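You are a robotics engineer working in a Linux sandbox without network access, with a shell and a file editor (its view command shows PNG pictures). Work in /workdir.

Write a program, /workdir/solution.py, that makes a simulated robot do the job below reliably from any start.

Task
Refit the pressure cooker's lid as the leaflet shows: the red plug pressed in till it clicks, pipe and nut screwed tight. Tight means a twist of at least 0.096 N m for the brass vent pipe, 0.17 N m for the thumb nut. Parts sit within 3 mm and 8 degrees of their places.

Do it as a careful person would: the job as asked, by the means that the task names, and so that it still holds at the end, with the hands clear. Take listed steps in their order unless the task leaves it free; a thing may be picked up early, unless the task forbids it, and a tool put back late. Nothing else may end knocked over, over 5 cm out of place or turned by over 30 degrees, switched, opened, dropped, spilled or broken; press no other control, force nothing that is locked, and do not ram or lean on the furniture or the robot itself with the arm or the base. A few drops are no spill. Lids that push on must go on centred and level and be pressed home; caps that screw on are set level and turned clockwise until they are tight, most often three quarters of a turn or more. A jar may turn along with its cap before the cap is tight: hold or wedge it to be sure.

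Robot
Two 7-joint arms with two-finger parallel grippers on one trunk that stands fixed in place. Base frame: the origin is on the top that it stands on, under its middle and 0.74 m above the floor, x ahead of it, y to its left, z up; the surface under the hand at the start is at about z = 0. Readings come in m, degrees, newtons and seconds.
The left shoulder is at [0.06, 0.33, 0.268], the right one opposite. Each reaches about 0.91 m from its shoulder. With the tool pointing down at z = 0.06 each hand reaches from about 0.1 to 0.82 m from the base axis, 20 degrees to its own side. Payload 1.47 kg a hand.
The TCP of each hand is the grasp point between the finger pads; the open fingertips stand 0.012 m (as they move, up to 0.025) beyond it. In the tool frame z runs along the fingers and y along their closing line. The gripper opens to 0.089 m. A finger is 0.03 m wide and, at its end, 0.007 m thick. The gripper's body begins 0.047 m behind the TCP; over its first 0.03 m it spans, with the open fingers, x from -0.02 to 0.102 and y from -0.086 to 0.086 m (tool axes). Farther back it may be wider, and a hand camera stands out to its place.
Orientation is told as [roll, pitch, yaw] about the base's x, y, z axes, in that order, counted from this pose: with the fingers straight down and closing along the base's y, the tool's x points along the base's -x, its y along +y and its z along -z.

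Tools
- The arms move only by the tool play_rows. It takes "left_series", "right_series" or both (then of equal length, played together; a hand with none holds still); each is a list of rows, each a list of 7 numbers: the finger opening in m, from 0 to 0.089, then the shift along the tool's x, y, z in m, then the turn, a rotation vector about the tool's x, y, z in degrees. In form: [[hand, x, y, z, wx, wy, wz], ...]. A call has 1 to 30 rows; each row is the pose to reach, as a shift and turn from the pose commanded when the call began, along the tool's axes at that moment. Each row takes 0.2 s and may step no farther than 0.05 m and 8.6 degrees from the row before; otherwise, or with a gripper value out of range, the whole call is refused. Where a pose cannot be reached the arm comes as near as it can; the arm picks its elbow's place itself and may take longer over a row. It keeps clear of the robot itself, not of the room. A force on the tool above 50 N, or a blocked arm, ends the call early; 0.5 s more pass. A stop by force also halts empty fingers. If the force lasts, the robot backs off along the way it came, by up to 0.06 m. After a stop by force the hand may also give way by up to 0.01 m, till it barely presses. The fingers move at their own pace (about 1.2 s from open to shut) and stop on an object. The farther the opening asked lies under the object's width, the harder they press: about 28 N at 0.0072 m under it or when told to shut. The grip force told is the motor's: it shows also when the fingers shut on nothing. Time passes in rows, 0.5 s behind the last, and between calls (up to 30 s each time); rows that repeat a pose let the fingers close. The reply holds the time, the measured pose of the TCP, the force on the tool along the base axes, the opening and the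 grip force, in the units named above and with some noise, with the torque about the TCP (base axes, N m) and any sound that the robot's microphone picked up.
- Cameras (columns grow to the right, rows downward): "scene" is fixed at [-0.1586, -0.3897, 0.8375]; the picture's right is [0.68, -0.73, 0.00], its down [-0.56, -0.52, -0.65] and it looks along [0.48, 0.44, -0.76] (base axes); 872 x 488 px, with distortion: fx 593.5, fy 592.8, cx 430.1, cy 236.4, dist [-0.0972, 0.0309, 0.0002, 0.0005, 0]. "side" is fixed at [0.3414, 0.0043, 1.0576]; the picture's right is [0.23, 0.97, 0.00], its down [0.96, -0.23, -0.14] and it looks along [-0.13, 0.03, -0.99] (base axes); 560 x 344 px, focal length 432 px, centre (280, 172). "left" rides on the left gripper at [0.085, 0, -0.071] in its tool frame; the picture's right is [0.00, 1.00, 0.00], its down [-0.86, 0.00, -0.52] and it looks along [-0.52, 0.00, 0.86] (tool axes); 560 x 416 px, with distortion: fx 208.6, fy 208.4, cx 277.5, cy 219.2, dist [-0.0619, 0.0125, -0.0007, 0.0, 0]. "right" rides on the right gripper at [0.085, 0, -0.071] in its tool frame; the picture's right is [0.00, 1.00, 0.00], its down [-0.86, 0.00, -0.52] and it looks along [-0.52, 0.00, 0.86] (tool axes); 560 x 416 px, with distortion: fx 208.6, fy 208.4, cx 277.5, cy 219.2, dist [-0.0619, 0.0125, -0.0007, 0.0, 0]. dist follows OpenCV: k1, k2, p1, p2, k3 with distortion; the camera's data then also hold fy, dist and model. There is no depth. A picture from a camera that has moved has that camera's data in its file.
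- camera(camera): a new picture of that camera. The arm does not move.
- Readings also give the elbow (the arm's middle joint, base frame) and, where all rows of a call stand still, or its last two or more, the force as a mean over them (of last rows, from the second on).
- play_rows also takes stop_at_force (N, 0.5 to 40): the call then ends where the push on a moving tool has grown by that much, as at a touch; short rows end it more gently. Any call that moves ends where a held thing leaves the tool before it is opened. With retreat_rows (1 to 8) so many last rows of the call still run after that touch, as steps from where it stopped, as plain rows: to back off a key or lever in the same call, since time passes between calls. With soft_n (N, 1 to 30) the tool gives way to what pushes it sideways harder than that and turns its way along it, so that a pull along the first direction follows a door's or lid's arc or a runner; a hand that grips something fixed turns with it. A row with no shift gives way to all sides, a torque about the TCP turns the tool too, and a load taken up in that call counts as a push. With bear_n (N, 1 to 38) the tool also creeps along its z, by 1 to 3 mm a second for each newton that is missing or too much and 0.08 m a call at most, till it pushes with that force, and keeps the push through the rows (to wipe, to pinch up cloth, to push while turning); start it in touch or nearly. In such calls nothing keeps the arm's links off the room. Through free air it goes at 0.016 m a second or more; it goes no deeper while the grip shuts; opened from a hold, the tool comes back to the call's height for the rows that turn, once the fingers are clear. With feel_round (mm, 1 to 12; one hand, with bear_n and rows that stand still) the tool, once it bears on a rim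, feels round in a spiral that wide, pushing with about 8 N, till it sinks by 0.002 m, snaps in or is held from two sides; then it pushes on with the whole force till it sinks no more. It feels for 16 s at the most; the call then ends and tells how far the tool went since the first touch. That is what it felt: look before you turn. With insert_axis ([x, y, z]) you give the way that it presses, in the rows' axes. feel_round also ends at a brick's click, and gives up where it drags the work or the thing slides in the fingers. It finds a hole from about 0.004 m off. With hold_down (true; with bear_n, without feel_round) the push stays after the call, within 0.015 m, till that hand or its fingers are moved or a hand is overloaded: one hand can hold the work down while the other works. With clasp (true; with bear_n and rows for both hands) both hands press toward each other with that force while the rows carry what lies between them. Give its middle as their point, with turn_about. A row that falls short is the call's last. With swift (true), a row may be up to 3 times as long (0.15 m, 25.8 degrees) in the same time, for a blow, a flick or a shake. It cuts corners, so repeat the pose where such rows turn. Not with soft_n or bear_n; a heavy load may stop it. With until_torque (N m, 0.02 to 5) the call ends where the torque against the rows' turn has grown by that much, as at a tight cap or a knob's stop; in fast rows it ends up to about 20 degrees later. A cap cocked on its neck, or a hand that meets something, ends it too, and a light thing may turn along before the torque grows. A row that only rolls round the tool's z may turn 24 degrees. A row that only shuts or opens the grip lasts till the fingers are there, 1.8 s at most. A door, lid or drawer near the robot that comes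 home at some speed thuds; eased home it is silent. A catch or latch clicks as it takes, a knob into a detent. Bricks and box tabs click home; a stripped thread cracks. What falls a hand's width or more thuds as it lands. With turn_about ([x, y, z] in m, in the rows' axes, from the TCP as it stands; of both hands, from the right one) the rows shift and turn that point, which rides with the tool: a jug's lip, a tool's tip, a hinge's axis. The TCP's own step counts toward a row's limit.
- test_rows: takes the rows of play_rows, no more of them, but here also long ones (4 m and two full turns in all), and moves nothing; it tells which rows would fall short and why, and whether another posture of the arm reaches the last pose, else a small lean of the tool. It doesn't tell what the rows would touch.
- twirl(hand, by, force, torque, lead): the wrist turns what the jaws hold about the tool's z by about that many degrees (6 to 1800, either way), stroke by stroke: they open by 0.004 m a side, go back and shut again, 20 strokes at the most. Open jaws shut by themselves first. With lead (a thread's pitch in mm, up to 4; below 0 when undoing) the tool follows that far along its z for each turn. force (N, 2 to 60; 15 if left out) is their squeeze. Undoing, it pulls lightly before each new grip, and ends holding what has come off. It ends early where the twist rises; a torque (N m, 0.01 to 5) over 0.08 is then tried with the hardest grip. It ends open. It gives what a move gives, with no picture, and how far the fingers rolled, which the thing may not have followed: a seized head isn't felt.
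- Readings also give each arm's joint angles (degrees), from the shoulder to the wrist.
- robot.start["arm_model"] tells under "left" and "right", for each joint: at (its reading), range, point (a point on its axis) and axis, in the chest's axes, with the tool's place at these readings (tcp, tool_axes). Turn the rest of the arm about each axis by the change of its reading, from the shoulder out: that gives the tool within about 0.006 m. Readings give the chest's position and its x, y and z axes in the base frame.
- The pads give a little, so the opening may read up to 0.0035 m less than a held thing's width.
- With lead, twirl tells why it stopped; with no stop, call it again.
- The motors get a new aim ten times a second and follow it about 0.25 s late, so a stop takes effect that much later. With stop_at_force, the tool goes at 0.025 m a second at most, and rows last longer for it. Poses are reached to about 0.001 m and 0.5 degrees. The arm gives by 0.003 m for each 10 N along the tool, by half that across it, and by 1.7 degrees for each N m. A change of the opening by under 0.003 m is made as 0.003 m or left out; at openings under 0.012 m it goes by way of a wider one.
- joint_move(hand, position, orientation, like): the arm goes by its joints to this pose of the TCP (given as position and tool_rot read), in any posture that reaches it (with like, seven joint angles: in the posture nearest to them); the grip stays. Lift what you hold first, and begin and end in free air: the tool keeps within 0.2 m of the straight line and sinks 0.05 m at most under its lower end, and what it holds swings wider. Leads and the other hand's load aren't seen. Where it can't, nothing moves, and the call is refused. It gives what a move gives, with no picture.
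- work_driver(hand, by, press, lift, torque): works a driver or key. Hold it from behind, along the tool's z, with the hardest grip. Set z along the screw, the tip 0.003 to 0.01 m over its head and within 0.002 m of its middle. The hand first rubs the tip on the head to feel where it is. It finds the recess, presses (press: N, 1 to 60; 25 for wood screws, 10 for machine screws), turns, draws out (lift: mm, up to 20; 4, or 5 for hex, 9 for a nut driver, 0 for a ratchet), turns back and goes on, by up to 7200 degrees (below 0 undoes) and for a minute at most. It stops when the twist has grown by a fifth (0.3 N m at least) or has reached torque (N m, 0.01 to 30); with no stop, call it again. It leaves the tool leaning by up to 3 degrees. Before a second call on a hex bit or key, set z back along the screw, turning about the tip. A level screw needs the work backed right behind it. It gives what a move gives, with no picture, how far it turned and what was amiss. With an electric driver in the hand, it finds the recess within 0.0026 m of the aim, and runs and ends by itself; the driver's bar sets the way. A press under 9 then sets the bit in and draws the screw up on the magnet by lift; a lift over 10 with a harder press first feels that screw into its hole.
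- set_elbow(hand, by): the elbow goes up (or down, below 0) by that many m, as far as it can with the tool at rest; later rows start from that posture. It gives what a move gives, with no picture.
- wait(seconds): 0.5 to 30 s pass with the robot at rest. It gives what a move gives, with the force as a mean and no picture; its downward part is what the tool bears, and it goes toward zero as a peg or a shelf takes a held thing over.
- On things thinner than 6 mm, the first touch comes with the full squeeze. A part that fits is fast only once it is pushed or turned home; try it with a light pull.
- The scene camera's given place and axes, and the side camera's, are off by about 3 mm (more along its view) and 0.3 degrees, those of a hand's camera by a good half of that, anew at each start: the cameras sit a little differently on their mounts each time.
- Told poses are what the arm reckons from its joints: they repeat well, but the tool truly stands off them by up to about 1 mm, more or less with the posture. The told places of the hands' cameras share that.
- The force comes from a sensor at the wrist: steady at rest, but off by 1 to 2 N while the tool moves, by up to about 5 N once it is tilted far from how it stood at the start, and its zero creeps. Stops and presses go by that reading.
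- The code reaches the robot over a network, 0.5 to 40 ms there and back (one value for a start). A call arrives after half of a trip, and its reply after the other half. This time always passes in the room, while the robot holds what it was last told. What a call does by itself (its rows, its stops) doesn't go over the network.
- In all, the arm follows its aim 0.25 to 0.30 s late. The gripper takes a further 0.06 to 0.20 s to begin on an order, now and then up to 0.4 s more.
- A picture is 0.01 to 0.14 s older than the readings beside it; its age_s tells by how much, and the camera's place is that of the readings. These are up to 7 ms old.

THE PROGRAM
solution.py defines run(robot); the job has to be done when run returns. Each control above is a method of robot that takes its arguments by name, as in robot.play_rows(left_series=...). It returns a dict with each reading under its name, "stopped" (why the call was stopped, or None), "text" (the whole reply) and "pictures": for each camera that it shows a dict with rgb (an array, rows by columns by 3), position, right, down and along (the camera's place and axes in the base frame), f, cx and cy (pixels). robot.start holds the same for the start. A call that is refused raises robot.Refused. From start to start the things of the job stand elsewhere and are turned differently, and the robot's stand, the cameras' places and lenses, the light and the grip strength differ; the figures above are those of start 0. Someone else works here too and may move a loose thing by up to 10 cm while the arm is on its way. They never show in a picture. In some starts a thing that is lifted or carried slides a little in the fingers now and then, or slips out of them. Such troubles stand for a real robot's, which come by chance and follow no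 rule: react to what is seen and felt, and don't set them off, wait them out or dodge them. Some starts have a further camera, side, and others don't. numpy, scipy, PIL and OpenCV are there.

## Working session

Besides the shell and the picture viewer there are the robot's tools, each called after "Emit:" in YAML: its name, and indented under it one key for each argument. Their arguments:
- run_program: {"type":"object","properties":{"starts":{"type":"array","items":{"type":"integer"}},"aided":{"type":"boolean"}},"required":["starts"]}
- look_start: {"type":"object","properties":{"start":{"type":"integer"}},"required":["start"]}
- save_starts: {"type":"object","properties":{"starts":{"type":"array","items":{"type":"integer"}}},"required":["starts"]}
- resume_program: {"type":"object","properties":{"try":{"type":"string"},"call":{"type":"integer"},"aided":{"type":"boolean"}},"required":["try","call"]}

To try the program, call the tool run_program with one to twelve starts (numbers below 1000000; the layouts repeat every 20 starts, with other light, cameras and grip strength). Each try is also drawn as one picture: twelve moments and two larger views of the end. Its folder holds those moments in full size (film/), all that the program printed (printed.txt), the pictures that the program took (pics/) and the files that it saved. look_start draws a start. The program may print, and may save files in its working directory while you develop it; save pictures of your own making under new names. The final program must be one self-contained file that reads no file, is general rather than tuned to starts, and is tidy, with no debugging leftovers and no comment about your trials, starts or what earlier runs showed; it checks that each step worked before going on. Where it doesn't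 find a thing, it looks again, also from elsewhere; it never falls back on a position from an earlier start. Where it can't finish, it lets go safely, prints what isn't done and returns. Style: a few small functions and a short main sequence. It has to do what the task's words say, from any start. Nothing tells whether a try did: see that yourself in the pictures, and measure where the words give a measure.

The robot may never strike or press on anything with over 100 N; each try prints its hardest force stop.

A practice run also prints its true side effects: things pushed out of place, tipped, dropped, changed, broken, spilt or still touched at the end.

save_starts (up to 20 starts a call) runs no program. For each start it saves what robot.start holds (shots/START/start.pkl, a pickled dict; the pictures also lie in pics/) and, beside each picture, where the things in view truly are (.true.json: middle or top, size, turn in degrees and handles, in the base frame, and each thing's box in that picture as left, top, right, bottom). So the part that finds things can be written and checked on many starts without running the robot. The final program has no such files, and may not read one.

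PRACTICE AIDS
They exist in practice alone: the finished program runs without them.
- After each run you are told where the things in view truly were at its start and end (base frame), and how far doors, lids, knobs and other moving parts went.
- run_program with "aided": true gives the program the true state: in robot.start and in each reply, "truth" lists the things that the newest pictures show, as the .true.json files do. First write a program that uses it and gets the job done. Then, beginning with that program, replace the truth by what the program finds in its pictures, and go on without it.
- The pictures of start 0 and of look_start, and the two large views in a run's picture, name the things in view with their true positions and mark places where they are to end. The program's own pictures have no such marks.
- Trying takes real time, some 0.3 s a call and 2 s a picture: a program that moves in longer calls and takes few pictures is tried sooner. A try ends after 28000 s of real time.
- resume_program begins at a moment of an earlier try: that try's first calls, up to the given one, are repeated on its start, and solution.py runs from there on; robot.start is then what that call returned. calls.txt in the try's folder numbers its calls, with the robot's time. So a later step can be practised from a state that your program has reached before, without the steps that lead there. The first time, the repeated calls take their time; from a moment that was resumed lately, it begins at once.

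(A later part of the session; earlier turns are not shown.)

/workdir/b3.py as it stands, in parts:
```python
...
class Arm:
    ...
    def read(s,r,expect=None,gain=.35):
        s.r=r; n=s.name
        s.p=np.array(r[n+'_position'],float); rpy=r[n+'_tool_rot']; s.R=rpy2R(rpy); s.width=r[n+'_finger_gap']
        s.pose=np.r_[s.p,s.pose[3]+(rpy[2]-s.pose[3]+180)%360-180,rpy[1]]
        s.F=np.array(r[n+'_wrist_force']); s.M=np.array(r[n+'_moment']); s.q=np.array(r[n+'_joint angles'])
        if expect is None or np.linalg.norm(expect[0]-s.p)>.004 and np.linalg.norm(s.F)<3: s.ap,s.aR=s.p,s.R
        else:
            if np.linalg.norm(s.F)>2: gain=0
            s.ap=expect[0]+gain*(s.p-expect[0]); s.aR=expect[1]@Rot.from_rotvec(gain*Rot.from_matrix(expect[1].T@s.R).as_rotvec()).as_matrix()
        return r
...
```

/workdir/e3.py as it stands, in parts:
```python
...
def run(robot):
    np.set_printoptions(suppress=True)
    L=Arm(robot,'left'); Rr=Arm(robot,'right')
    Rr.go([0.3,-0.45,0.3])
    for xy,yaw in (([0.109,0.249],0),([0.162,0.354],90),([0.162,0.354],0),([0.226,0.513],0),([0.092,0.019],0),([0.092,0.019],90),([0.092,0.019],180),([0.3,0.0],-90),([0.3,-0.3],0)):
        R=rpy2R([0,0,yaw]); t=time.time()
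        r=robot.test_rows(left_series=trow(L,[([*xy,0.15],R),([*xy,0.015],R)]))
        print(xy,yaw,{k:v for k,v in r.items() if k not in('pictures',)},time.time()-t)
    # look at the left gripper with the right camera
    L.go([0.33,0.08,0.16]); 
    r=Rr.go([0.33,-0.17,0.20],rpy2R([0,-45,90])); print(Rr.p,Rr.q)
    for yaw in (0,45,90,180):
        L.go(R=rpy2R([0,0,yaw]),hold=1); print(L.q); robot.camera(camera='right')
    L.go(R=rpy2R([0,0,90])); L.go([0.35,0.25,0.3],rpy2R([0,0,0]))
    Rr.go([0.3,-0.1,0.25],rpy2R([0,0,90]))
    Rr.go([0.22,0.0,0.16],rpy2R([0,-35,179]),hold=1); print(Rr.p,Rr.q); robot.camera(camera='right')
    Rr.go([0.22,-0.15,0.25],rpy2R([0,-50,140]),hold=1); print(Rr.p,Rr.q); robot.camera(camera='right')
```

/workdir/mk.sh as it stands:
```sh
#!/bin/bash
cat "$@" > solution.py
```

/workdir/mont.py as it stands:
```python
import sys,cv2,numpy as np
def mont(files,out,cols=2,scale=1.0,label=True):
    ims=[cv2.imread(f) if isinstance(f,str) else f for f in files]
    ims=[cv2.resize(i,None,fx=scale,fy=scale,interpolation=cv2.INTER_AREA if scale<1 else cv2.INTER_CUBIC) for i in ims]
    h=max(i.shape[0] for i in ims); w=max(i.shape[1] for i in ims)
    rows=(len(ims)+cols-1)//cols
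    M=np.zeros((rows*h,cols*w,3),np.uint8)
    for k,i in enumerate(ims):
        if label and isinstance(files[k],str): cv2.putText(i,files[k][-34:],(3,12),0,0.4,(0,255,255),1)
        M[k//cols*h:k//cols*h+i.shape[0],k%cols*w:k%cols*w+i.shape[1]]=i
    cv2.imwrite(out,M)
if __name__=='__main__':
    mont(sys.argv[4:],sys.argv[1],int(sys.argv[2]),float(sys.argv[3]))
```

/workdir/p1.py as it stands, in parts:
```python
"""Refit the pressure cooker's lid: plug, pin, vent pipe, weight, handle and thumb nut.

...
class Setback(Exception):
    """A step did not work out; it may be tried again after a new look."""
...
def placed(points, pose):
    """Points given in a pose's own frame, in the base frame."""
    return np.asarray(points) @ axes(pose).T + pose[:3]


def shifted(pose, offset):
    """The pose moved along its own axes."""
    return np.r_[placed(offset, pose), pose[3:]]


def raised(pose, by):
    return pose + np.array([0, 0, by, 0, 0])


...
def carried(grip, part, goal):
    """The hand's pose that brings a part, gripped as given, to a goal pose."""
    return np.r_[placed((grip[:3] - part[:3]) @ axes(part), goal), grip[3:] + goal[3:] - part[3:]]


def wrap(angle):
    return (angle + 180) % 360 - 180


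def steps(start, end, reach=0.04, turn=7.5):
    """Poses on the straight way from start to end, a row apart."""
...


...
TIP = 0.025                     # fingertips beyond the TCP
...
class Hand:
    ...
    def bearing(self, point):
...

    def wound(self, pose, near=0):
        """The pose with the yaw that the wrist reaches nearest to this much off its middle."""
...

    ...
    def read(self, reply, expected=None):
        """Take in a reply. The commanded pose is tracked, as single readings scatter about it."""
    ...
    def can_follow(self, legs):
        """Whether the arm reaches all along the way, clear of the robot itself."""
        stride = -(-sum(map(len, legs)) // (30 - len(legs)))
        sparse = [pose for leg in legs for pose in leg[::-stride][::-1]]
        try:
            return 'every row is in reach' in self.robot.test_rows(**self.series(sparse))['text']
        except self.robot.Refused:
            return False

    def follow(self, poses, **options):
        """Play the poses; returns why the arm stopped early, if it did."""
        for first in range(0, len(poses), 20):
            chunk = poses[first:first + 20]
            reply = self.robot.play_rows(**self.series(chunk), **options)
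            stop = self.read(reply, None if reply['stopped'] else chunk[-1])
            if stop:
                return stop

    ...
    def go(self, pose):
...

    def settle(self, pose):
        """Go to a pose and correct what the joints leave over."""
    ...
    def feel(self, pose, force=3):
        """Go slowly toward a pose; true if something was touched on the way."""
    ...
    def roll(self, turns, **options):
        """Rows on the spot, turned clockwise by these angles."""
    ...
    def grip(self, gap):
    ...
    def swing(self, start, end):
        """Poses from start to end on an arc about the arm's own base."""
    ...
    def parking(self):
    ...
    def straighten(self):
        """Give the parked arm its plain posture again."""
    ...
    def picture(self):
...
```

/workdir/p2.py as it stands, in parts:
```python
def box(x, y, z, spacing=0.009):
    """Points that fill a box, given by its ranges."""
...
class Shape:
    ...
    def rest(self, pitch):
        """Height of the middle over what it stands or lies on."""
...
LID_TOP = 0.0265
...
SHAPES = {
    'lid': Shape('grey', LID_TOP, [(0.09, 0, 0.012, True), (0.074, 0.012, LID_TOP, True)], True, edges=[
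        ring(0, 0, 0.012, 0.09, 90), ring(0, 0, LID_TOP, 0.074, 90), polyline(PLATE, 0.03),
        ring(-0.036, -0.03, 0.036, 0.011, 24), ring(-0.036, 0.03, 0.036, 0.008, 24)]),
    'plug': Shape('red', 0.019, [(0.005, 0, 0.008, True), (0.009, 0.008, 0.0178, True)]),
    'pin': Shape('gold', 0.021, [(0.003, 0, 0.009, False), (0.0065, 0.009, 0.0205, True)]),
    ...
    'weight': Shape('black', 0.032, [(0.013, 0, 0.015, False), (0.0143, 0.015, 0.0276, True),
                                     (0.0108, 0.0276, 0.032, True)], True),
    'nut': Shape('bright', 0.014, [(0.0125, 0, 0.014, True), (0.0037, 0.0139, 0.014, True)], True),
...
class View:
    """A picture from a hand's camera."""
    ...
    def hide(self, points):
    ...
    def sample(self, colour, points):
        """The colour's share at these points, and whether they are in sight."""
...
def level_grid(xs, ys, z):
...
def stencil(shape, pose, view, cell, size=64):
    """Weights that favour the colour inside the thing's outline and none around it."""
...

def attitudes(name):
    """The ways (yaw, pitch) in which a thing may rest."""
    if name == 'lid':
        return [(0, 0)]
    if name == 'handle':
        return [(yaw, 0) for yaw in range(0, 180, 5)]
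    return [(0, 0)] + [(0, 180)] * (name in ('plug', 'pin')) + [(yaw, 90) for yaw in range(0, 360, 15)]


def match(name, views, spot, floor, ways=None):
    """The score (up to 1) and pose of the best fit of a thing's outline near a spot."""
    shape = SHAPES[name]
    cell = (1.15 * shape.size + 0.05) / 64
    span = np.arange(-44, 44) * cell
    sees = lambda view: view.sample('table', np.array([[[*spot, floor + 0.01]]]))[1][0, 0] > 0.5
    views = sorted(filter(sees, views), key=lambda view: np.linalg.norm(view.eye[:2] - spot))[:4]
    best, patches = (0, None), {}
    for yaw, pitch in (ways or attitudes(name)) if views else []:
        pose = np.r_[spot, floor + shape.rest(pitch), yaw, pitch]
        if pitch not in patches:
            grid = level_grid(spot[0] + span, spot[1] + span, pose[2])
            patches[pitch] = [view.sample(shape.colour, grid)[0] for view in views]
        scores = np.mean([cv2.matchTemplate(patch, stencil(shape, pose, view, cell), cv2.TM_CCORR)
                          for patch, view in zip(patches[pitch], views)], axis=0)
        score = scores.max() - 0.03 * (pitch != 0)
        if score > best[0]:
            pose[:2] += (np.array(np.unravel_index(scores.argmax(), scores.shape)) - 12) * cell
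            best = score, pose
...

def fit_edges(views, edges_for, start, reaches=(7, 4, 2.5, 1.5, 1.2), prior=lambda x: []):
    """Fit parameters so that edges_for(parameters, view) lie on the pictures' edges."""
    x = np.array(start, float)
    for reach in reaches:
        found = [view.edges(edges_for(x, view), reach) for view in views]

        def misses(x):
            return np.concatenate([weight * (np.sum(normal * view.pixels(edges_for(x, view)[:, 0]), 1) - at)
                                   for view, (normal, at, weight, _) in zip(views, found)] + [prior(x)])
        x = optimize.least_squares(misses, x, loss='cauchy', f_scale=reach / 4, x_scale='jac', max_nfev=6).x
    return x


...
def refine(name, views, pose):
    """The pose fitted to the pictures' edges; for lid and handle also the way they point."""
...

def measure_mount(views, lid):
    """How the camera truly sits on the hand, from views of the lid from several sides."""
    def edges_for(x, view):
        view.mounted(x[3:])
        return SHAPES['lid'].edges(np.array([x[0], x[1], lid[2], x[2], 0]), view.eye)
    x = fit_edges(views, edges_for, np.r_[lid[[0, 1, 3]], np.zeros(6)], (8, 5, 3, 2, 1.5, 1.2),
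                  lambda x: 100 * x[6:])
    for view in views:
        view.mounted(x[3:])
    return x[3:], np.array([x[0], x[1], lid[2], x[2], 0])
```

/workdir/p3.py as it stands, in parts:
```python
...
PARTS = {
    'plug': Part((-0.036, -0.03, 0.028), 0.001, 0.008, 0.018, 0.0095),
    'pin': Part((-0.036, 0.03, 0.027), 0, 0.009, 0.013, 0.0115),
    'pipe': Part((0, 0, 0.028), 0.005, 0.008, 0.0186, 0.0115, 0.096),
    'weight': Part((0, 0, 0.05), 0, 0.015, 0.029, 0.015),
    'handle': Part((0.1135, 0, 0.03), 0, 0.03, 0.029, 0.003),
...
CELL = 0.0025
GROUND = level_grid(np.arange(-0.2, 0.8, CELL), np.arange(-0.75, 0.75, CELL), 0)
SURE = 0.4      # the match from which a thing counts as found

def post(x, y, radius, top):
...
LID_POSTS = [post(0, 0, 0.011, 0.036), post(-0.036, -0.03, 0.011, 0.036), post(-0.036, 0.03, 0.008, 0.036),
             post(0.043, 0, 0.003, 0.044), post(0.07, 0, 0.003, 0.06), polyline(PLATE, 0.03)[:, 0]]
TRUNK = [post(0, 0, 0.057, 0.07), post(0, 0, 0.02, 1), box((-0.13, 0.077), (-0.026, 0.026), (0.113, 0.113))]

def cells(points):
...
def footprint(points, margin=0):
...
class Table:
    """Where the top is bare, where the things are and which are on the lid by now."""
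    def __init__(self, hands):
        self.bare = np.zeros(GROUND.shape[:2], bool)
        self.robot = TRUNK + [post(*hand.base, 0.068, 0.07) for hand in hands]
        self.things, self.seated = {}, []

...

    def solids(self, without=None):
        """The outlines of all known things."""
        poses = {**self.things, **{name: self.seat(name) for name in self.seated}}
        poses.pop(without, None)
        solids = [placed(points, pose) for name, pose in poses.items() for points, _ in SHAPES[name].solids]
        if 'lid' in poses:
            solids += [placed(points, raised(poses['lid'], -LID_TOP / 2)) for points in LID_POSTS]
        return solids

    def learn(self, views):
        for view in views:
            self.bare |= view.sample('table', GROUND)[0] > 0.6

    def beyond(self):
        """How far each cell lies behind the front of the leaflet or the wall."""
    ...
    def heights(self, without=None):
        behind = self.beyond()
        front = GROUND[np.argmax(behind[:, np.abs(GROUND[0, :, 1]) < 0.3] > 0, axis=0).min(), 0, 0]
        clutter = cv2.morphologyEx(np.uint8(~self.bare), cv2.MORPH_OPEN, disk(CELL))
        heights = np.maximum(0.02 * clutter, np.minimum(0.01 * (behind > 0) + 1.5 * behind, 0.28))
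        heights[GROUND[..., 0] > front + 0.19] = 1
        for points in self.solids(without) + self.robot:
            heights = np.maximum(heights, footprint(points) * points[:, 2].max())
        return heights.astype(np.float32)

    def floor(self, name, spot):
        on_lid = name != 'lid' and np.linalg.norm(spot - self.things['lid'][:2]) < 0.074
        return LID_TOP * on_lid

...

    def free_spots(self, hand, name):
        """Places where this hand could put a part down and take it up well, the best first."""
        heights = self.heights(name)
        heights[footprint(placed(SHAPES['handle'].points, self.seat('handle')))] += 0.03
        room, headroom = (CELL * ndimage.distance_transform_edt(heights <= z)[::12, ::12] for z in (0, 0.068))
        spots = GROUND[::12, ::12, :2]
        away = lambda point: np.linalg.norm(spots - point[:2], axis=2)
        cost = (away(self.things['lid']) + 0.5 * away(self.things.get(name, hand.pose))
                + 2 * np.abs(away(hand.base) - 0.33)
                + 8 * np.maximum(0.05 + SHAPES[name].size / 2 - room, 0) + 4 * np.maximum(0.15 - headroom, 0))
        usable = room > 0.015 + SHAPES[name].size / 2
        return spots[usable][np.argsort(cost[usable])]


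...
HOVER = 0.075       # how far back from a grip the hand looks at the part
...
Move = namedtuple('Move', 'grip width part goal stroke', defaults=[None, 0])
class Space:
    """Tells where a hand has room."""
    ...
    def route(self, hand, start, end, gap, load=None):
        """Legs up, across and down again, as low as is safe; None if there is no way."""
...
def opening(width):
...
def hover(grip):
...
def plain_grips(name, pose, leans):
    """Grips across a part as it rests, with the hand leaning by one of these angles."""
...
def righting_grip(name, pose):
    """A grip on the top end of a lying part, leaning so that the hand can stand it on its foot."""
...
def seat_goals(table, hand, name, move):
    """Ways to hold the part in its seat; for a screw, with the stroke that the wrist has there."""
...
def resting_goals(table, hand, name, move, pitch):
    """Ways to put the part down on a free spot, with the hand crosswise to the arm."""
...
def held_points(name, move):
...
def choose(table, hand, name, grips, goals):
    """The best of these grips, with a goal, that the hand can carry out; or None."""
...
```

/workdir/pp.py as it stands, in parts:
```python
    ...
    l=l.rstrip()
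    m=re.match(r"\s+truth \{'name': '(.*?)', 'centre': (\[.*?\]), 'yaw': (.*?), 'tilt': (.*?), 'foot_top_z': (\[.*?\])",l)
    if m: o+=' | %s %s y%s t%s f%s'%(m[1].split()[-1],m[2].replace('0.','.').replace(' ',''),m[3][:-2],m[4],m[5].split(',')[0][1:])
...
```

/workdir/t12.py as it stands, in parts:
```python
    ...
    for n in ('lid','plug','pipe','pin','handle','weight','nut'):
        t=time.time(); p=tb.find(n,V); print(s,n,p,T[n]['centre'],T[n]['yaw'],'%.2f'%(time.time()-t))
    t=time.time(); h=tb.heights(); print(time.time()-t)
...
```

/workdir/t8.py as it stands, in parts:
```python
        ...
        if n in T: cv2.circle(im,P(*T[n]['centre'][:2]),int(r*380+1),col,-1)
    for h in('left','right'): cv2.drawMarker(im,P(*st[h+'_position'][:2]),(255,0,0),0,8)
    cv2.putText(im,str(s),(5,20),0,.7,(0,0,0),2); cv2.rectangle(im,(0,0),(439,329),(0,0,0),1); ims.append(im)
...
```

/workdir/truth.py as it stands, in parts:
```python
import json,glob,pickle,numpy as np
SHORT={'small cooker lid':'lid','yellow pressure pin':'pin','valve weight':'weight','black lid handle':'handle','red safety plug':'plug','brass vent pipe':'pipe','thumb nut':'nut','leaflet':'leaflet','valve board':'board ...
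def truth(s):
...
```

View /workdir/v/a.png

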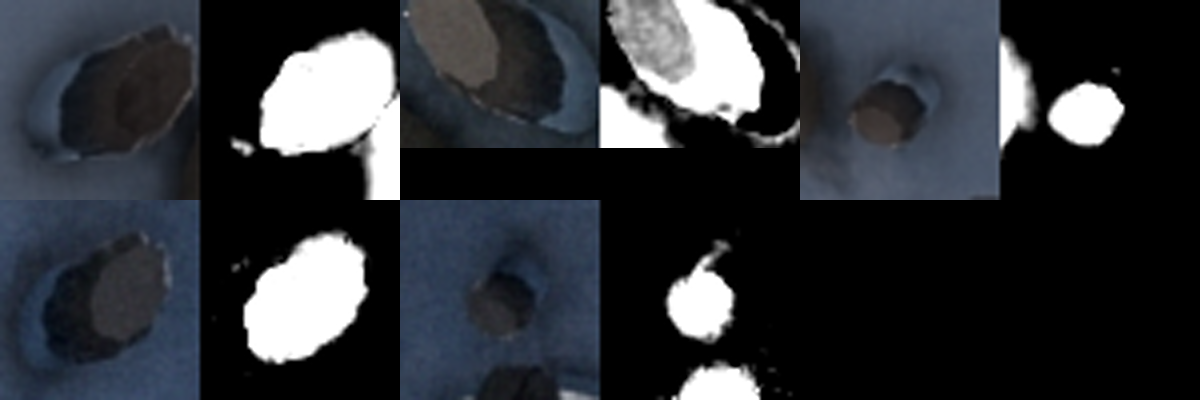

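```bash
cd /workdir && python3 - <<'EOF'
s=open('p2.py').read()
s=s.replace('''(0.0108, 0.0276, 0.032, True)], True),''','''(0.0108, 0.0276, 0.032, True)]),''')
a=s.index('def attitudes(name):'); b=s.index('def fit_edges(')
s=s[:a]+'''def attitudes(name):
    """The ways in which a thing may rest: each a pitch and the yaws worth trying."""
    if name in ('lid', 'handle'):
        return [(0, range(0, 180, 5) if name == 'handle' else [0])]
    return [(0, [0]), (90, range(0, 360, 15))] + [(180, [0])] * (name in ('plug', 'pin'))


def match(shape, views, spot, floor, pitch, yaws):
    """The score (up to 1) and pose of the best fit of a thing's outline near a spot."""
    cell = (1.15 * shape.size + 0.05) / 64
    span, z = np.arange(-44, 44) * cell, floor + shape.rest(pitch)
    patches = [view.sample(shape.colour, level_grid(spot[0] + span, spot[1] + span, z))[0] for view in views]
    found = []
    for yaw in yaws:
        pose = np.r_[spot, z, yaw, pitch]
        scores = np.mean([cv2.matchTemplate(patch, stencil(shape, pose, view, cell), cv2.TM_CCORR)
                          for patch, view in zip(patches, views)], axis=0)
        pose[:2] += (np.array(np.unravel_index(scores.argmax(), scores.shape)) - 12) * cell
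        found.append((scores.max(), pose))
    return best_of(found)


def best_of(found):
    return max(found, key=lambda entry: entry[0], default=(0, None))


'''+s[b:]
a=s.index('def measure_mount(')
s=s[:a]+'''def measure(name, views, spot, floor):
    """How well (up to 1) and in which pose the pictures show a thing near a spot."""
    shape, found = SHAPES[name], []
    sees = lambda view: view.sample('table', np.array([[[*spot, floor + 0.01]]]))[1][0, 0] > 0.5
    views = sorted(filter(sees, views), key=lambda view: np.linalg.norm(view.eye[:2] - spot))[:4]
    for pitch, yaws in attitudes(name) if views else []:
        score, pose = match(shape, views, spot, floor, pitch, yaws)
        if score > 0.3:
            pose = refine(name, views[:3], pose)
            found.append((0.7 * score + 0.3 * agreement(shape, pose, views[:3]) - 0.015 * (pitch != 0), pose))
    return best_of(found)


'''+s[a:]
open('p2.py','w').write(s)

s=open('p3.py').read()
a=s.index('    def solids(self'); b=s.index('    def learn(')
s=s[:a]+'''    def outlines(self, *without):
        """The solids of all known things but these, as points."""
        poses = {**self.things, **{name: self.seat(name) for name in self.seated}}
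        return [placed(points, pose) for name, pose in poses.items() if name not in without
                for points, _ in SHAPES[name].solids]

'''+s[b:]
s=s.replace('''        for points in self.solids(without) + self.robot:
''','''        posts = [placed(points, raised(self.things['lid'], -LID_TOP / 2)) for points in LID_POSTS]
        for points in self.outlines(without) + posts + [BRACKET] + self.columns:
''')
s=s.replace('''TRUNK = [post(0, 0, 0.057, 0.07), post(0, 0, 0.02, 1), box((-0.13, 0.077), (-0.026, 0.026), (0.113, 0.113))]''','''TRUNK = [post(0, 0, 0.057, 0.07), post(0, 0, 0.02, 1)]
BRACKET = box((-0.13, 0.077), (-0.026, 0.026), (0.113, 0.113))''')
s=s.replace("self.robot = TRUNK + ","self.columns = TRUNK + ")
a=s.index('    def floor(self'); b=s.index('    def free_spots(')
s=s[:a]+'''    def floor(self, name, spots):
        """The height on which a thing would rest at these spots."""
        if name == 'lid':
            return 0
        return LID_TOP * (np.linalg.norm(spots[..., :2] - self.things['lid'][:2], axis=-1) < 0.074)

    def likely_spots(self, name, views):
        """Where the views show patches of a thing's colour and size that nothing else explains."""
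        shape = SHAPES[name]
        allowed = footprint(GROUND[self.bare]) & ((self.beyond() == 0) | (name == 'lid'))
        for points in self.outlines(name, 'lid') + self.columns:
            allowed &= ~footprint(points, 0.006)
        grid = GROUND[::2, ::2].copy()
        grid[..., 2] = self.floor(name, grid) + shape.height / 2
        share, in_sight = np.sum([view.sample(shape.colour, grid) for view in views], axis=0)
        votes, scale = share / (in_sight + 0.5), (shape.radius + shape.size / 4) / (3 * CELL)
        blobs = ndimage.gaussian_filter(votes, 0.7 * scale) - ndimage.gaussian_filter(votes, 2 * scale)
        blobs *= (blobs == ndimage.maximum_filter(blobs, 5)) * allowed[::2, ::2]
        return grid.reshape(-1, 3)[np.argsort(-blobs, axis=None)[:5], :2]

    def find(self, name, views):
        """Look for a thing where it was last seen, then all over; true if it was found."""
        best_at = lambda spots: best_of(measure(name, views, spot, self.floor(name, spot)) for spot in spots)
        last = self.things.pop(name, None)
        score, pose = best_at([] if last is None else [last[:2]])
        if score < SURE:
            score, pose = best_at(self.likely_spots(name, views))
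        if score >= SURE:
            self.things[name] = pose
            self.bare |= footprint(placed(SHAPES[name].points, pose), 0.012)
        return name in self.things

'''+s[b:]
s=s.replace("SURE = 0.4      # the match from which a thing counts as found","SURE = 0.45     # the score from which a thing counts as found")
open('p3.py','w').write(s)
EOF
cat > p4.py <<'EOF'


# ---------------------------------------------------------------------- job

LOOKOUTS = [(0.27, 0.22, 0.26), (0.26, 0.08, 0.22), (0.3, 0.38, 0.22)]
LEANS = (0, 20, 35, 50, -20)


class Job:
    def __init__(self, robot):
        self.hands = [Hand(robot, 'left'), Hand(robot, 'right')]
        self.table = Table(self.hands)
        self.views = [View(robot.start['pictures'][hand.name], hand.pose, hand.width) for hand in self.hands]
        self.table.learn(self.views)

    # looking

    def view(self, hand):
        view = View(hand.picture(), hand.pose, hand.width, hand.mount)
        if hand.load is not None:
            view.hide(placed(hand.load, hand.pose))
        return view

    def look_round(self, hand, lookout):
        spot = np.multiply(lookout, [1, hand.side, 1])
        first = 1 if hand.twist(hand.pose) > 0 else -1
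        poses = [np.r_[spot, hand.bearing(spot) + 180 + first * twist, 0] for twist in (135, 45, -45, -135)]
        self.travel(hand, poses[0])
        views = []
        for pose in poses:
            hand.go(pose)
            views.append(self.view(hand))
        self.table.learn(views)
        return views

    def survey(self, wanted):
        """Look over the table, from further places if need be, till these things are found."""
        for lookout in LOOKOUTS:
            views, self.views = self.views, []
            for hand in self.hands:
                self.make_room(hand)
                views += self.look_round(hand, lookout)
            for name in ('lid', 'plug', 'pipe', 'pin', 'handle', 'weight', 'nut'):
                if name not in self.table.seated and not self.table.find(name, views) and name == 'lid':
                    break
            if all(name in self.table.things for name in ('lid', *wanted)):
                return
        raise Setback(f'not found: {[name for name in ("lid", *wanted) if name not in self.table.things]}')

    def calibrate(self, hand):
        """Measure how the hand's camera sits, from three views of the lid."""
        spot, views = np.r_[self.table.things['lid'][:2], 0.15], []
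        first = 1 if hand.twist(hand.pose) > 0 else -1
        for twist in (110, 0, -110):
            self.travel(hand, np.r_[spot, hand.bearing(spot) + 180 + first * twist, 0])
            views.append(self.view(hand))
        if not self.table.find('lid', views):
            raise Setback('the lid is not where it was')
        hand.mount, self.table.things['lid'] = measure_mount(views, self.table.things['lid'])

    def sight_lid(self, hand):
        """Measure the lid anew from where the hand is; returns the view."""
        view = self.view(hand)
        lid = refine('lid', [view], self.table.things['lid'])
        if agreement(SHAPES['lid'], lid, [view]) < 0.5:
            raise Setback('the lid is not where it was')
        self.table.things['lid'] = lid
        return view

    # moving

    def travel(self, hand, pose, name=None):
        """Take the hand through free air to a pose; name is the part that it holds or goes to."""
        if 'lid' in self.table.things:
            legs = Space(self.table.heights(name)).route(hand, hand.pose, pose, hand.width, hand.load)
        else:
            up = np.r_[hand.pose[:2], max(hand.pose[2], 0.28), hand.pose[3:]]
            legs = [steps(hand.pose, up), hand.swing(up, pose)]
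        if legs is None:
            raise Setback(f'no free way for the {hand.name} hand')
        hand.move(legs)

    def park(self, hand):
        if np.linalg.norm(hand.pose[:3] - hand.parking()[:3]) > 0.02:
            self.travel(hand, hand.parking())
            hand.straighten()

    def make_room(self, hand):
        for other in self.hands:
            if other is not hand:
                self.park(other)

    def plan(self, name, aside):
        """A hand and its next move with the part: to its seat, else onto its foot, else to a better place."""
        table = self.table
        pose = table.things[name]
        options = [(list(plain_grips(name, pose, LEANS)), lambda h, m: resting_goals(table, h, name, m, pose[4]))]
        if pose[4] == 90:
            options.insert(0, ([righting_grip(name, pose)], lambda h, m: resting_goals(table, h, name, m, 0)))
        elif pose[4] == 180:
            raise Setback(f'the {name} stands on its head')
        elif not aside:
            options.insert(0, (list(plain_grips(name, pose, [0])), lambda h, m: seat_goals(table, h, name, m)))
        nearest_first = sorted(self.hands, key=lambda hand: abs(np.linalg.norm(pose[:2] - hand.base) - 0.25))
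        for (grips, goals), hand in product(options, nearest_first):
            self.make_room(hand)
            if hand.mount is None:
                self.calibrate(hand)
            move = choose(table, hand, name, grips, lambda move: goals(hand, move))
            if move:
                return hand, move
        raise Setback(f'the {name} is out of reach')

    # handling

    def pick(self, hand, name, move):
        """Go to a part, look and take it; returns the move as made, or None if it needs a new plan."""
        hand.grip(opening(move.width))
        self.travel(hand, hover(move.grip), name)
        hand.settle(hover(move.grip))
        if not self.table.find(name, [self.view(hand)]):
            raise Setback(f'the {name} is not where it was')
        seen = self.table.things[name]
        off = np.abs(seen - move.part)
        if off[:3].max() > 0.012 or off[4] or abs(wrap(off[3])) > 15:
            return None
        seen[3] = move.part[3] + wrap(seen[3] - move.part[3])
        move = move._replace(grip=carried(move.grip, move.part, seen), part=seen)
        hand.settle(shifted(move.grip, [0, 0, 0.04]))
        if hand.feel(move.grip, 4):
            raise Setback(f'the fingers met something at the {name}')
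        hand.settle(move.grip)
        move = move._replace(grip=hand.pose)
        hand.grip(0 if move.width < 0.01 or name in ('pipe', 'nut', 'handle') else move.width - 0.005)
        hand.load = held_points(name, move)
        del self.table.things[name]
        hand.go(hover(move.grip))
        self.check_hold(hand, name, move)
        return move

    def check_hold(self, hand, name, move):
        if not -0.004 < hand.width - move.width < 0.003:
            hand.load = None
            raise Setback(f'the {name} is not in the fingers')

    def let_go(self, hand, width):
        hand.grip(opening(width))
        hand.load = None
        hand.go(hover(hand.pose))

    def put_down(self, hand, name, move):
        down = hand.wound(carried(move.grip, move.part, move.goal))
        self.travel(hand, raised(down, HOVER))
        hand.go(raised(down, 0.012))
        self.check_hold(hand, name, move)
        hand.feel(raised(down, -0.001), 2.5)
        self.let_go(hand, move.width)
        self.table.things[name] = move.goal

    def fetch(self, name, aside=False):
        """Get a part into a hand, ready for its seat; or, with aside, just move it to a free spot."""
        if name not in self.table.things:
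            self.survey([name])
        for _ in range(6):
            hand, move = self.plan(name, aside)
            move = self.pick(hand, name, move)
            if move and move.goal[2] > LID_TOP:
                return hand, move
            if move:
                self.put_down(hand, name, move)
                if aside:
                    return None
        raise Setback(f'no good grip on the {name}')

    def aim(self, hand, name, move):
        """Look at the lid from over the seat; returns the hand's pose with the part resting there."""
        goal = move.goal
        for _ in range(2):
            down = hand.wound(carried(move.grip, move.part, goal))
            self.travel(hand, shifted(down, [0, 0.06 * (name == 'handle'), HOVER]))
            view = self.sight_lid(hand)
            seat = raised(self.table.seat(name), PARTS[name].proud)
            if name == 'nut':
                seat[:2] = refine('stud', [view], np.r_[seat[:2], 0.054, 0, 0])[:2]
            if name != 'handle':
                seat[3] = goal[3]
            near, goal = np.linalg.norm(seat[:2] - goal[:2]) < 0.015, seat
            if near:
                break
        return hand.wound(carried(move.grip, move.part, goal))

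    def insert(self, hand, name, down):
        """Lower the held part into its seat, feeling for the way in if it lands on the rim."""
        part = PARTS[name]
        hand.go(raised(down, HOVER))
        hand.settle(raised(down, part.depth - part.proud + 0.003))
        hand.feel(raised(down, -0.002), 3)
        for push in ({'bear_n': 6}, {'bear_n': 7, 'feel_round': 3}, None):
            if hand.pose[2] - down[2] < 0.2 * (part.depth - part.proud) + 0.0008:
                return True
            if push:
                hand.roll([0] * 4, **push)
        hand.go(raised(hand.pose, HOVER))
        return False

    def set_in(self, name):
        hand, move = self.fetch(name)
        hand.sounds = ''
        for _ in range(2):
            down = self.aim(hand, name, move)
            self.check_hold(hand, name, move)
            if self.insert(hand, name, down):
                self.table.seated.append(name)
                return hand, move
        raise Setback(f'the {name} does not go into its seat')

    def touch(self, hand, name):
        """Bring the shut fingertips down on a seated part; returns how high it stands over its place."""
        top = np.r_[raised(self.table.seat(name), SHAPES[name].height / 2 + TIP)[:3], hand.pose[3], 0]
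        hand.grip(0)
        hand.go(raised(top, 0.016))
        hand.feel(raised(top, -0.005), 2.5)
        return hand.pose[2] - top[2]

    def press_home(self, hand):
        for force in (15, 25, 32, 38, 38):
            if 'snap' not in hand.sounds and 'click' not in hand.sounds:
                hand.roll([0] * 4, bear_n=force)
        return 'snap' in hand.sounds or 'click' in hand.sounds

    def regrip(self, hand, name, pose):
        """Open, turn back to a pose and shut again; returns the wrist's reading with no twist on it."""
        hand.grip(PARTS[name].width + 0.008)
        back = hand.pose[3] - pose[3]
        hand.roll(np.linspace(0, back, int(abs(back) / 22) + 2)[1:])
        hand.settle(pose)
        zero = hand.moment[2]
        hand.grip(0)
        return zero

    def tighten(self, hand, name, pose):
        """Turn on slowly, pressing the lid down, till the twist is well over what the part needs."""
        wanted = 1.25 * PARTS[name].torque
        for press in (10, 14, 18, 14):
            zero, twist = self.regrip(hand, name, pose), 0
            for _ in range(5):
                hand.roll([1.5, 3, 4.5], bear_n=press)
                if hand.pose[2] < pose[2] - 0.004:
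                    break
                twist = hand.moment[2] - zero
                if twist > wanted:
                    return True
            if twist < 0.05:
                return False
        return False

    def screw(self, hand, name, move, start):
        """Run the part down its thread stroke by stroke, and tighten it."""
        level = self.table.seat(name)[2] - SHAPES[name].height / 2 + PARTS[name].bite + TIP + 0.0028
        start = np.r_[start[:2], level, start[3], 0]
        for _ in range(3600 // move.stroke):
            stopped = hand.roll(np.arange(12, move.stroke + 1, 12), bear_n=4, until_torque=0.09)
            if stopped and self.tighten(hand, name, start):
                return
            self.regrip(hand, name, start)
        raise Setback(f'the {name} does not get tight')

    def fit(self, name):
        hand, move = self.set_in(name)
        if PARTS[name].torque:
            self.screw(hand, name, move, hand.pose)
        self.let_go(hand, move.width)
        if name != 'handle':
            excess = self.touch(hand, name)
            done = abs(excess - 0.001 * (name == 'plug')) < 0.002 and (name != 'plug' or self.press_home(hand))
            hand.go(hover(hand.pose))
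            if not done:
                raise Setback(f'the {name} does not sit right ({excess * 1000:+.1f} mm)')

    def clear_for_handle(self):
        """Move the nut aside if the handle would come to lie over it."""
        nut = self.table.things.get('nut')
        covered = footprint(placed(SHAPES['handle'].points, self.table.seat('handle')), 0.045)
        if nut is not None and covered[cells(nut)]:
            self.fetch('nut', aside=True)


def run(robot):
    job = Job(robot)
    job.survey(PARTS)
    for name in PARTS:
        if name == 'handle':
            job.clear_for_handle()
        job.fit(name)
    for hand in job.hands:
        job.park(hand)
EOF
cat > dbg.py <<'EOF'


# ---- development only
import pickle as _pk, time as _tm, traceback as _tb, functools as _ft
np.set_printoptions(precision=4, suppress=True, linewidth=200)
_S = {'truth': {}, 'views': [], 'calls': 0, 't': 0, 'tests': 0}
_SHORT = {'small cooker lid': 'lid', 'yellow pressure pin': 'pin', 'valve weight': 'weight', 'black lid handle': 'handle',
          'red safety plug': 'plug', 'brass vent pipe': 'pipe', 'thumb nut': 'nut', 'leaflet': 'leaflet', 'valve board': 'board'}
def _f(v):
    if isinstance(v, np.ndarray) and v.shape == (5,): return '[%.1f %.1f %.1f %.1f %.0f]' % (*(v[:3] * 1e3), *v[3:])
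    if isinstance(v, Hand): return v.name[0].upper()
    if isinstance(v, Move): return 'Move(grip%s goal%s %d)' % (_f(v.grip), _f(v.goal), v.stroke)
    if isinstance(v, tuple): return '(' + ' '.join(map(_f, v)) + ')'
    if isinstance(v, (float, np.floating)): return '%.4f' % v
    if isinstance(v, (list, View, dict)): return type(v).__name__
    return str(v)
def _tr(n):
    t = _S['truth'].get(n)
    return '' if not t else '<%s %.0f %.0f f%.0f y%.0f t%.0f>' % (n, t['centre'][0] * 1e3, t['centre'][1] * 1e3, t['foot_top_z'][0] * 1e3, t['yaw'], t['tilt'])
def _log(*a): print('c%d t%.0f' % (_S['calls'], _S['t']), *a)
class _Robot:
    def __init__(s, r): s.r = r; s.start = r.start; s.Refused = r.Refused
    def __getattr__(s, k):
        def call(**kw):
            _S['calls'] += 1
            try: r = getattr(s.r, k)(**kw)
            except s.r.Refused as e:
                _log('REFUSED', k, str(e)[:150]); raise
            _S['t'] = r.get('time', _S['t'])
            if k == 'test_rows':
                _S['tests'] += 1
                if 'every row' not in r['text']: _log('  test:', r['text'][:130].replace('\n', ' '))
            if k == 'camera':
                _S['now'] = {_SHORT[t['name']]: t for t in r.get('truth') or []}; _S['truth'].update(_S['now'])
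            if r.get('heard'): _log('HEARD', r['heard'])
            opts = {a: b for a, b in kw.items() if 'series' not in a}
            if k == 'play_rows' and (r['stopped'] or 'bear_n' in opts):
                h = 'left' if 'left_series' in kw else 'right'
                _log('    ', opts, (np.array(r[h + '_position']) * 1e3).round(1), r[h + '_tool_rot'][2], 'F', r[h + '_wrist_force'], 'Mz', r[h + '_moment'][2], 'gap', r[h + '_finger_gap'], (r['stopped'] or '')[:90])
            return r
        return call
def _wrap(cls, name, extra=lambda *a: ''):
    fn = getattr(cls, name)
    def w(self, *a, **k):
        out = fn(self, *a, **k)
        _log(name, *map(_f, a), '->', _f(out), extra(self, *a))
        return out
    setattr(cls, name, w)
_view = Job.view
def _v(self, hand):
    v = _view(self, hand)
    _S['views'].append(dict(call=_S['calls'], hand=hand.name, picture={k: x for k, x in v.picture.items()}, pose=hand.pose, width=hand.width, mount=hand.mount,
                            load=hand.load, truth=_S.get('now'), things=dict(self.table.things), seated=list(self.table.seated)))
    return v
Job.view = _v
_measure = measure
def measure(name, views, spot, floor):
    out = _measure(name, views, spot, floor); _S.setdefault('scores', []).append(round(float(out[0]), 2)); return out
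_wrap(Table, 'find', lambda s, n, v: '%s %s %s' % (_f(s.things.get(n)), _tr(n), _S.pop('scores', '')))
_wrap(Job, 'sight_lid', lambda s, h: '%s %s agree %.2f' % (_f(s.table.things['lid']), _tr('lid'), _S['ag']))
_agreement = agreement
def agreement(*a):
    _S['ag'] = _agreement(*a); return _S['ag']
_wrap(Job, 'calibrate', lambda s, h: '%s %s %s' % (h.mount, _f(s.table.things['lid']), _tr('lid')))
_wrap(Job, 'plan')
_wrap(Job, 'pick', lambda s, h, n, m: 'w %.4f' % h.width)
_wrap(Job, 'put_down')
_wrap(Job, 'aim', lambda s, h, n, m: _tr(n))
_wrap(Job, 'insert', lambda s, h, n, d: _f(h.pose))
_wrap(Job, 'touch'); _wrap(Job, 'tighten'); _wrap(Job, 'fit')
_init = Setback.__init__
def _si(self, *a): _log('SETBACK', *a); _init(self, *a)
Setback.__init__ = _si
_run = run
def run(robot):
    t0 = _tm.time()
    try: _run(_Robot(robot))
    except Exception: print(_tb.format_exc()[-900:])
    _pk.dump(_S['views'], open('views.pkl', 'wb'))
    print('\n' * 3 + 'END calls %d tests %d t %.0f real %.0f' % (_S['calls'], _S['tests'], _S['t'], _tm.time() - t0))
EOF
./mk.sh p1.py p2.py p3.py p4.py dbg.py && python3 -c "import solution" && sed -i 's/p=tb.find(n,V); print(s,n,p,/p=tb.find(n,V); print(s,n,tb.things.get(n),/' t12.py && python3 t12.py
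```

```text
0.559384822845459
1 lid [  0.2754   0.0355   0.0132 290.5974   0.    ] [0.276, 0.037, 0.03] -69.0 3.11
1 plug [0.2377 0.2444 0.0095 0.     0.    ] [0.24, 0.245, 0.01] 42.0 1.02
1 pipe [ 0.299   0.3018  0.0093 26.2909 90.    ] [0.301, 0.303, 0.01] 26.0 1.29
1 pin [0.225  0.5154 0.0105 0.     0.    ] [0.226, 0.513, 0.011] 132.0 0.86
1 handle [  0.3332  -0.2698   0.008  325.6777   0.    ] [0.335, -0.27, 0.008] -34.0 0.95
1 weight [0.0912 0.0176 0.016  0.     0.    ] [0.092, 0.019, 0.016] -94.0 1.22
1 nut [ 0.1456 -0.1317  0.007   0.      0.    ] [0.146, -0.131, 0.007] -70.0 1.23
0.03860664367675781
0.5481586456298828
6 lid [  0.1763  -0.1203   0.0132 181.485    0.    ] [0.175, -0.117, 0.03] -178.0 3.29
6 plug [ 0.3103 -0.0484  0.0095  0.      0.    ] [0.311, -0.044, 0.01] 12.0 1.17
6 pipe [  0.2852   0.3525   0.0093 190.4773  90.    ] [0.284, 0.351, 0.01] -168.0 1.73
6 pin [0.4594 0.0678 0.0105 0.     0.    ] [0.458, 0.066, 0.011] 92.0 1.13
6 handle [  0.3675  -0.1827   0.008  213.9523   0.    ] [0.369, -0.182, 0.008] -146.0 1.06
6 weight [  0.134    0.0245   0.0143 142.3998  90.    ] [0.134, 0.027, 0.016] -178.0 0.64
6 nut [ 0.4139 -0.0647  0.007   0.      0.    ] [0.415, -0.062, 0.007] 9.0 1.05
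0.031119108200073242
```

Emit:
run_program:
  starts: [0]
  aided: true

```text
start 0: the program ran to its end; ended at 241 s after 160 calls; force stops 0; side effects: none; picture: runs/020_start0/film.png
truly, at the start (base frame, m): small cooker lid middle [0.222, -0.067, 0.03], turned 116.0 degrees; yellow pressure pin middle [0.385, 0.144, 0.011], turned 44.0 degrees; valve weight middle [0.385, 0.229, 0.016], turned -109.0 degrees; black lid handle middle [0.407, -0.168, 0.008], turned 101.0 degrees; red safety plug middle [0.236, 0.083, 0.01], turned 117.0 degrees; brass vent pipe middle [0.272, 0.383, 0.01], turned -157.0 degrees; thumb nut middle [0.287, -0.224, 0.007], turned 157.0 degrees; leaflet middle [0.558, 0.029, 0.133], turned -90.0 degrees; valve board middle [0.23, 0.27, 0.009], turned -90.0 degrees
truly, at the end (base frame, m): small cooker lid middle [0.222, -0.07, 0.03], turned 116.0 degrees; valve weight middle [0.385, 0.229, 0.016], turned -109.0 degrees; black lid handle middle [0.407, -0.168, 0.008], turned 101.0 degrees; red safety plug middle [0.265, -0.089, 0.038], turned 113.0 degrees; brass vent pipe middle [0.233, 0.047, 0.01], turned -109.0 degrees; thumb nut middle [0.287, -0.224, 0.007], turned 157.0 degrees; valve board middle [0.23, 0.27, 0.009], turned -90.0 degrees; leaflet middle [0.558, 0.029, 0.133], turned -90.0 degrees
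 4 (left hand): it sank and bears again, or is held from two sides; the comm
c103 t154 insert L pin [209.4 -113.9 63.5 108.8 0] -> True [210.1 -114.0 62.9 108.7 1]
c108 t160      {'stop_at_force': 2.5} [ 209.7 -114.6   72.4] 108.7 F [-0.4, 0.0, 0.8] Mz 0.0 gap 0.0 stopped in row 6 (left hand): the force on the tool changed by as much as was asked; the c
c108 t160 touch L pin -> -0.0006 
c109 t161 fit pin -> None 
c122 t185 find lid list -> True [221.1 -68.5 13.2 115.5 0] <lid 222 -70 f0 y116 t0> [0.83]
c122 t185 calibrate R -> None [-0.0009 -0.0008  0.0001 -0.0055  0.0033  0.001 ] [221.1 -68.6 13.2 115.6 0] <lid 222 -70 f0 y116 t0>
c127 t195 plan pipe False -> (L Move(grip[275.3 384.0 28.0 208.1 0] goal[310.0 120.0 9.3 230.0 90] 0)) 
c132 t202 find pipe list -> True [270.2 380.9 9.3 203.2 90] <pipe 272 383 f0 y-157 t90> [0.71]
c139 t211 pick L pipe Move(grip[275.3 384.0 28.0 208.1 0] goal[310.0 120.0 9.3 230.0 90] 0) -> Move(grip[273.3 382.6 28.1 203.1 0] goal[310.0 120.0 9.3 230.0 90] 0) w 0.0187
c142 t216      {'stop_at_force': 2.5} [312.7 123.8  27.9] -129.9 F [-0.7, 0.3, 0.7] Mz 0.01 gap 0.0187 stopped in row 4 (left hand): the force on the tool changed by as much as was asked; the c
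c144 t219 put_down L pipe Move(grip[273.3 382.6 28.1 203.1 0] goal[310.0 120.0 9.3 230.0 90] 0) -> None 
c148 t224 plan pipe False -> (L Move(grip[312.3 122.7 28.0 230.0 0] goal[310.0 120.0 9.3 50.0 90] 0)) 
c155 t234 find pipe list -> True [307.8 127.1 9.3 229.7 90] <pipe 308 127 f-4 y140 t90> [0.75]
c160 t241 SETBACK the pipe is not in the fingers
 (most recent call last):
  File "solution.py", line 1113, in run
    try: _run(_Robot(robot))
         ~~~~^^^^^^^^^^^^^^^
  File "solution.py", line 1034, in run
    job.fit(name)
    ~~~~~~~^^^^^^
  File "solution.py", line 1081, in w
    out = fn(self, *a, **k)
  File "solution.py", line 1009, in fit
    hand, move = self.set_in(name)
                 ~~~~~~~~~~~^^^^^^
  File "solution.py", line 947, in set_in
    hand, move = self.fetch(name)
                 ~~~~~~~~~~^^^^^^
  File "solution.py", line 906, in fetch
    move = self.pick(hand, name, move)
  File "solution.py", line 1081, in w
    out = fn(self, *a, **k)
  File "solution.py", line 878, in pick
    self.check_hold(hand, name, move)
    ~~~~~~~~~~~~~~~^^^^^^^^^^^^^^^^^^
  File "solution.py", line 884, in check_hold
    raise Setback(f'the {name} is not in the fingers')
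<run_path>.Setback: the pipe is not in the fingers




END calls 160 tests 8 t 241 real 257
```

```bash
cd /workdir && cut -c1-200 runs/020_start0/printed.txt | head -48; wc -l p?.py
```

```text
c36 t55 find lid list -> True [220.6 -65.9 13.2 115.7 0] <lid 222 -67 f0 y116 t0> [0.76, 0.0, 0.39, 0.34, 0.37]
c36 t55 find plug list -> True [235.0 81.1 9.5 0.0 0] <plug 236 83 f0 y117 t0> [0.74, 0.0, 0.0, 0.0, 0.0]
c36 t55 find pipe list -> True [272.2 382.3 9.3 208.1 90] <pipe 272 383 f0 y-157 t90> [0.68, 0.45, 0.0, 0.0, 0.0]
c36 t55 find pin list -> True [383.8 142.7 10.5 0.0 0] <pin 385 144 f0 y44 t0> [0.72, 0.0, 0.0, 0.33, 0.0]
c36 t55 find handle list -> True [405.5 -166.5 8.0 101.3 0] <handle 407 -168 f0 y101 t0> [0.8, 0.0, 0.0, 0.41, 0.0]
c36 t55 find weight list -> True [385.8 227.1 14.3 57.0 90] <weight 385 229 f0 y-109 t0> [0.72, 0.29, 0.33, 0.0, 0.0]
c36 t55 find nut list -> True [286.2 -223.8 7.0 0.0 0] <nut 287 -224 f0 y157 t0> [0.73, 0.59, 0.59, 0.51, 0.31]
c48 t88 find lid list -> True [222.4 -67.8 13.2 116.8 0] <lid 222 -67 f0 y116 t0> [0.78]
c48 t88 calibrate L -> None [ 0.0014  0.0002  0.0003 -0.0011  0.0004  0.0004] [221.0 -67.9 13.2 115.8 0] <lid 222 -67 f0 y116 t0>
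c50 t88 plan plug False -> (L Move(grip[235.0 81.1 34.5 120.0 0] goal[263.7 -87.3 38.5 -4.0 0] 0)) 
c55 t97 find plug list -> True [234.6 81.3 9.5 0.0 0] <plug 236 83 f0 y117 t0> [0.82]
c63 t107 pick L plug Move(grip[235.0 81.1 34.5 120.0 0] goal[263.7 -87.3 38.5 -4.0 0] 0) -> Move(grip[234.5 81.3 34.4 119.8 0] goal[263.7 -87.3 38.5 -4.0 0] 0) w 0.0175
c66 t110 sight_lid L -> View [221.3 -68.1 13.2 116.0 0] <lid 222 -67 f0 y116 t0> agree 0.74
c66 t110 aim L plug Move(grip[234.5 81.3 34.4 119.8 0] goal[263.7 -87.3 38.5 -4.0 0] 0) -> [264.0 -87.3 63.4 115.8 0] <plug 264 -86 f103 y113 t1>
c71 t116      {'stop_at_force': 3} [264.3 -87.4  64.1] 116.0 F [0.0, 0.6, 0.9] Mz -0.01 gap 0.0179 stopped in row 3 (left hand): the force on the tool changed by as much as was asked; the c
c71 t116 insert L plug [264.0 -87.3 63.4 115.8 0] -> True [264.3 -87.4 64.1 116.0 0]
c76 t122      {'stop_at_force': 2.5} [263.6 -87.2  72.8] 116.1 F [-0.5, -0.1, 0.6] Mz -0.01 gap 0.0 stopped in row 6 (left hand): the force on the tool changed by as much as was asked; the c
c76 t122 touch L plug -> 0.0008 
c77 t123 HEARD snap
c77 t123      {'bear_n': 15} [264.2 -88.9  71.6] 116.1 F [-2.5, 2.6, 14.1] Mz 0.03 gap 0.0 
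c78 t124 fit plug -> None 
c80 t124 plan pin False -> (L Move(grip[383.8 142.7 36.5 150.0 0] goal[210.1 -113.6 37.5 -41.3 0] 0)) 
c85 t131 find pin list -> True [383.8 142.7 10.5 0.0 0] <pin 385 144 f0 y44 t0> [0.86]
c93 t141 pick L pin Move(grip[383.8 142.7 36.5 150.0 0] goal[210.1 -113.6 37.5 -41.3 0] 0) -> Move(grip[383.1 142.9 36.5 150.1 0] goal[210.1 -113.6 37.5 -41.3 0] 0) w 0.0133
c96 t145 sight_lid L -> View [221.2 -69.1 13.2 115.6 0] <lid 222 -68 f0 y116 t0> agree 0.67
c96 t145 aim L pin Move(grip[383.1 142.9 36.5 150.1 0] goal[210.1 -113.6 37.5 -41.3 0] 0) -> [209.4 -113.9 63.5 108.8 0] <pin 209 -113 f102 y5 t1>
c101 t150      {'stop_at_force': 3} [ 209.4 -113.4   71.5] 108.7 F [-0.4, 0.0, 0.4] Mz 0.0 gap 0.0129 stopped in row 3 (left hand): the force on the tool changed by as much as was asked; the c
c102 t152      {'bear_n': 6} [ 210.1 -113.7   71. ] 108.7 F [-0.9, 3.2, 6.5] Mz 0.0 gap 0.0129 
c103 t154      {'bear_n': 7, 'feel_round': 3} [ 210.1 -114.    62.9] 108.7 F [-0.5, 0.2, 0.8] Mz 0.0 gap 0.0129 stopped in row 4 (left hand): it sank and bears again, or is held from two sides; the co
c103 t154 insert L pin [209.4 -113.9 63.5 108.8 0] -> True [210.1 -114.0 62.9 108.7 1]
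c108 t160      {'stop_at_force': 2.5} [ 209.7 -114.6   72.4] 108.7 F [-0.4, 0.0, 0.8] Mz 0.0 gap 0.0 stopped in row 6 (left hand): the force on the tool changed by as much as was asked; the c
c108 t160 touch L pin -> -0.0006 
c109 t161 fit pin -> None 
c122 t185 find lid list -> True [221.1 -68.5 13.2 115.5 0] <lid 222 -70 f0 y116 t0> [0.83]
c122 t185 calibrate R -> None [-0.0009 -0.0008  0.0001 -0.0055  0.0033  0.001 ] [221.1 -68.6 13.2 115.6 0] <lid 222 -70 f0 y116 t0>
c127 t195 plan pipe False -> (L Move(grip[275.3 384.0 28.0 208.1 0] goal[310.0 120.0 9.3 230.0 90] 0)) 
c132 t202 find pipe list -> True [270.2 380.9 9.3 203.2 90] <pipe 272 383 f0 y-157 t90> [0.71]
c139 t211 pick L pipe Move(grip[275.3 384.0 28.0 208.1 0] goal[310.0 120.0 9.3 230.0 90] 0) -> Move(grip[273.3 382.6 28.1 203.1 0] goal[310.0 120.0 9.3 230.0 90] 0) w 0.0187
c142 t216      {'stop_at_force': 2.5} [312.7 123.8  27.9] -129.9 F [-0.7, 0.3, 0.7] Mz 0.01 gap 0.0187 stopped in row 4 (left hand): the force on the tool changed by as much as was asked; the c
c144 t219 put_down L pipe Move(grip[273.3 382.6 28.1 203.1 0] goal[310.0 120.0 9.3 230.0 90] 0) -> None 
c148 t224 plan pipe False -> (L Move(grip[312.3 122.7 28.0 230.0 0] goal[310.0 120.0 9.3 50.0 90] 0)) 
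c155 t234 find pipe list -> True [307.8 127.1 9.3 229.7 90] <pipe 308 127 f-4 y140 t90> [0.75]
c160 t241 SETBACK the pipe is not in the fingers
 (most recent call last):
  File "solution.py", line 1113, in run
    try: _run(_Robot(robot))
         ~~~~^^^^^^^^^^^^^^^
  File "solution.py", line 1034, in run
  186 p1.py
  299 p2.py
  255 p3.py
  296 p4.py
    9 pp.py
 1045 total
```

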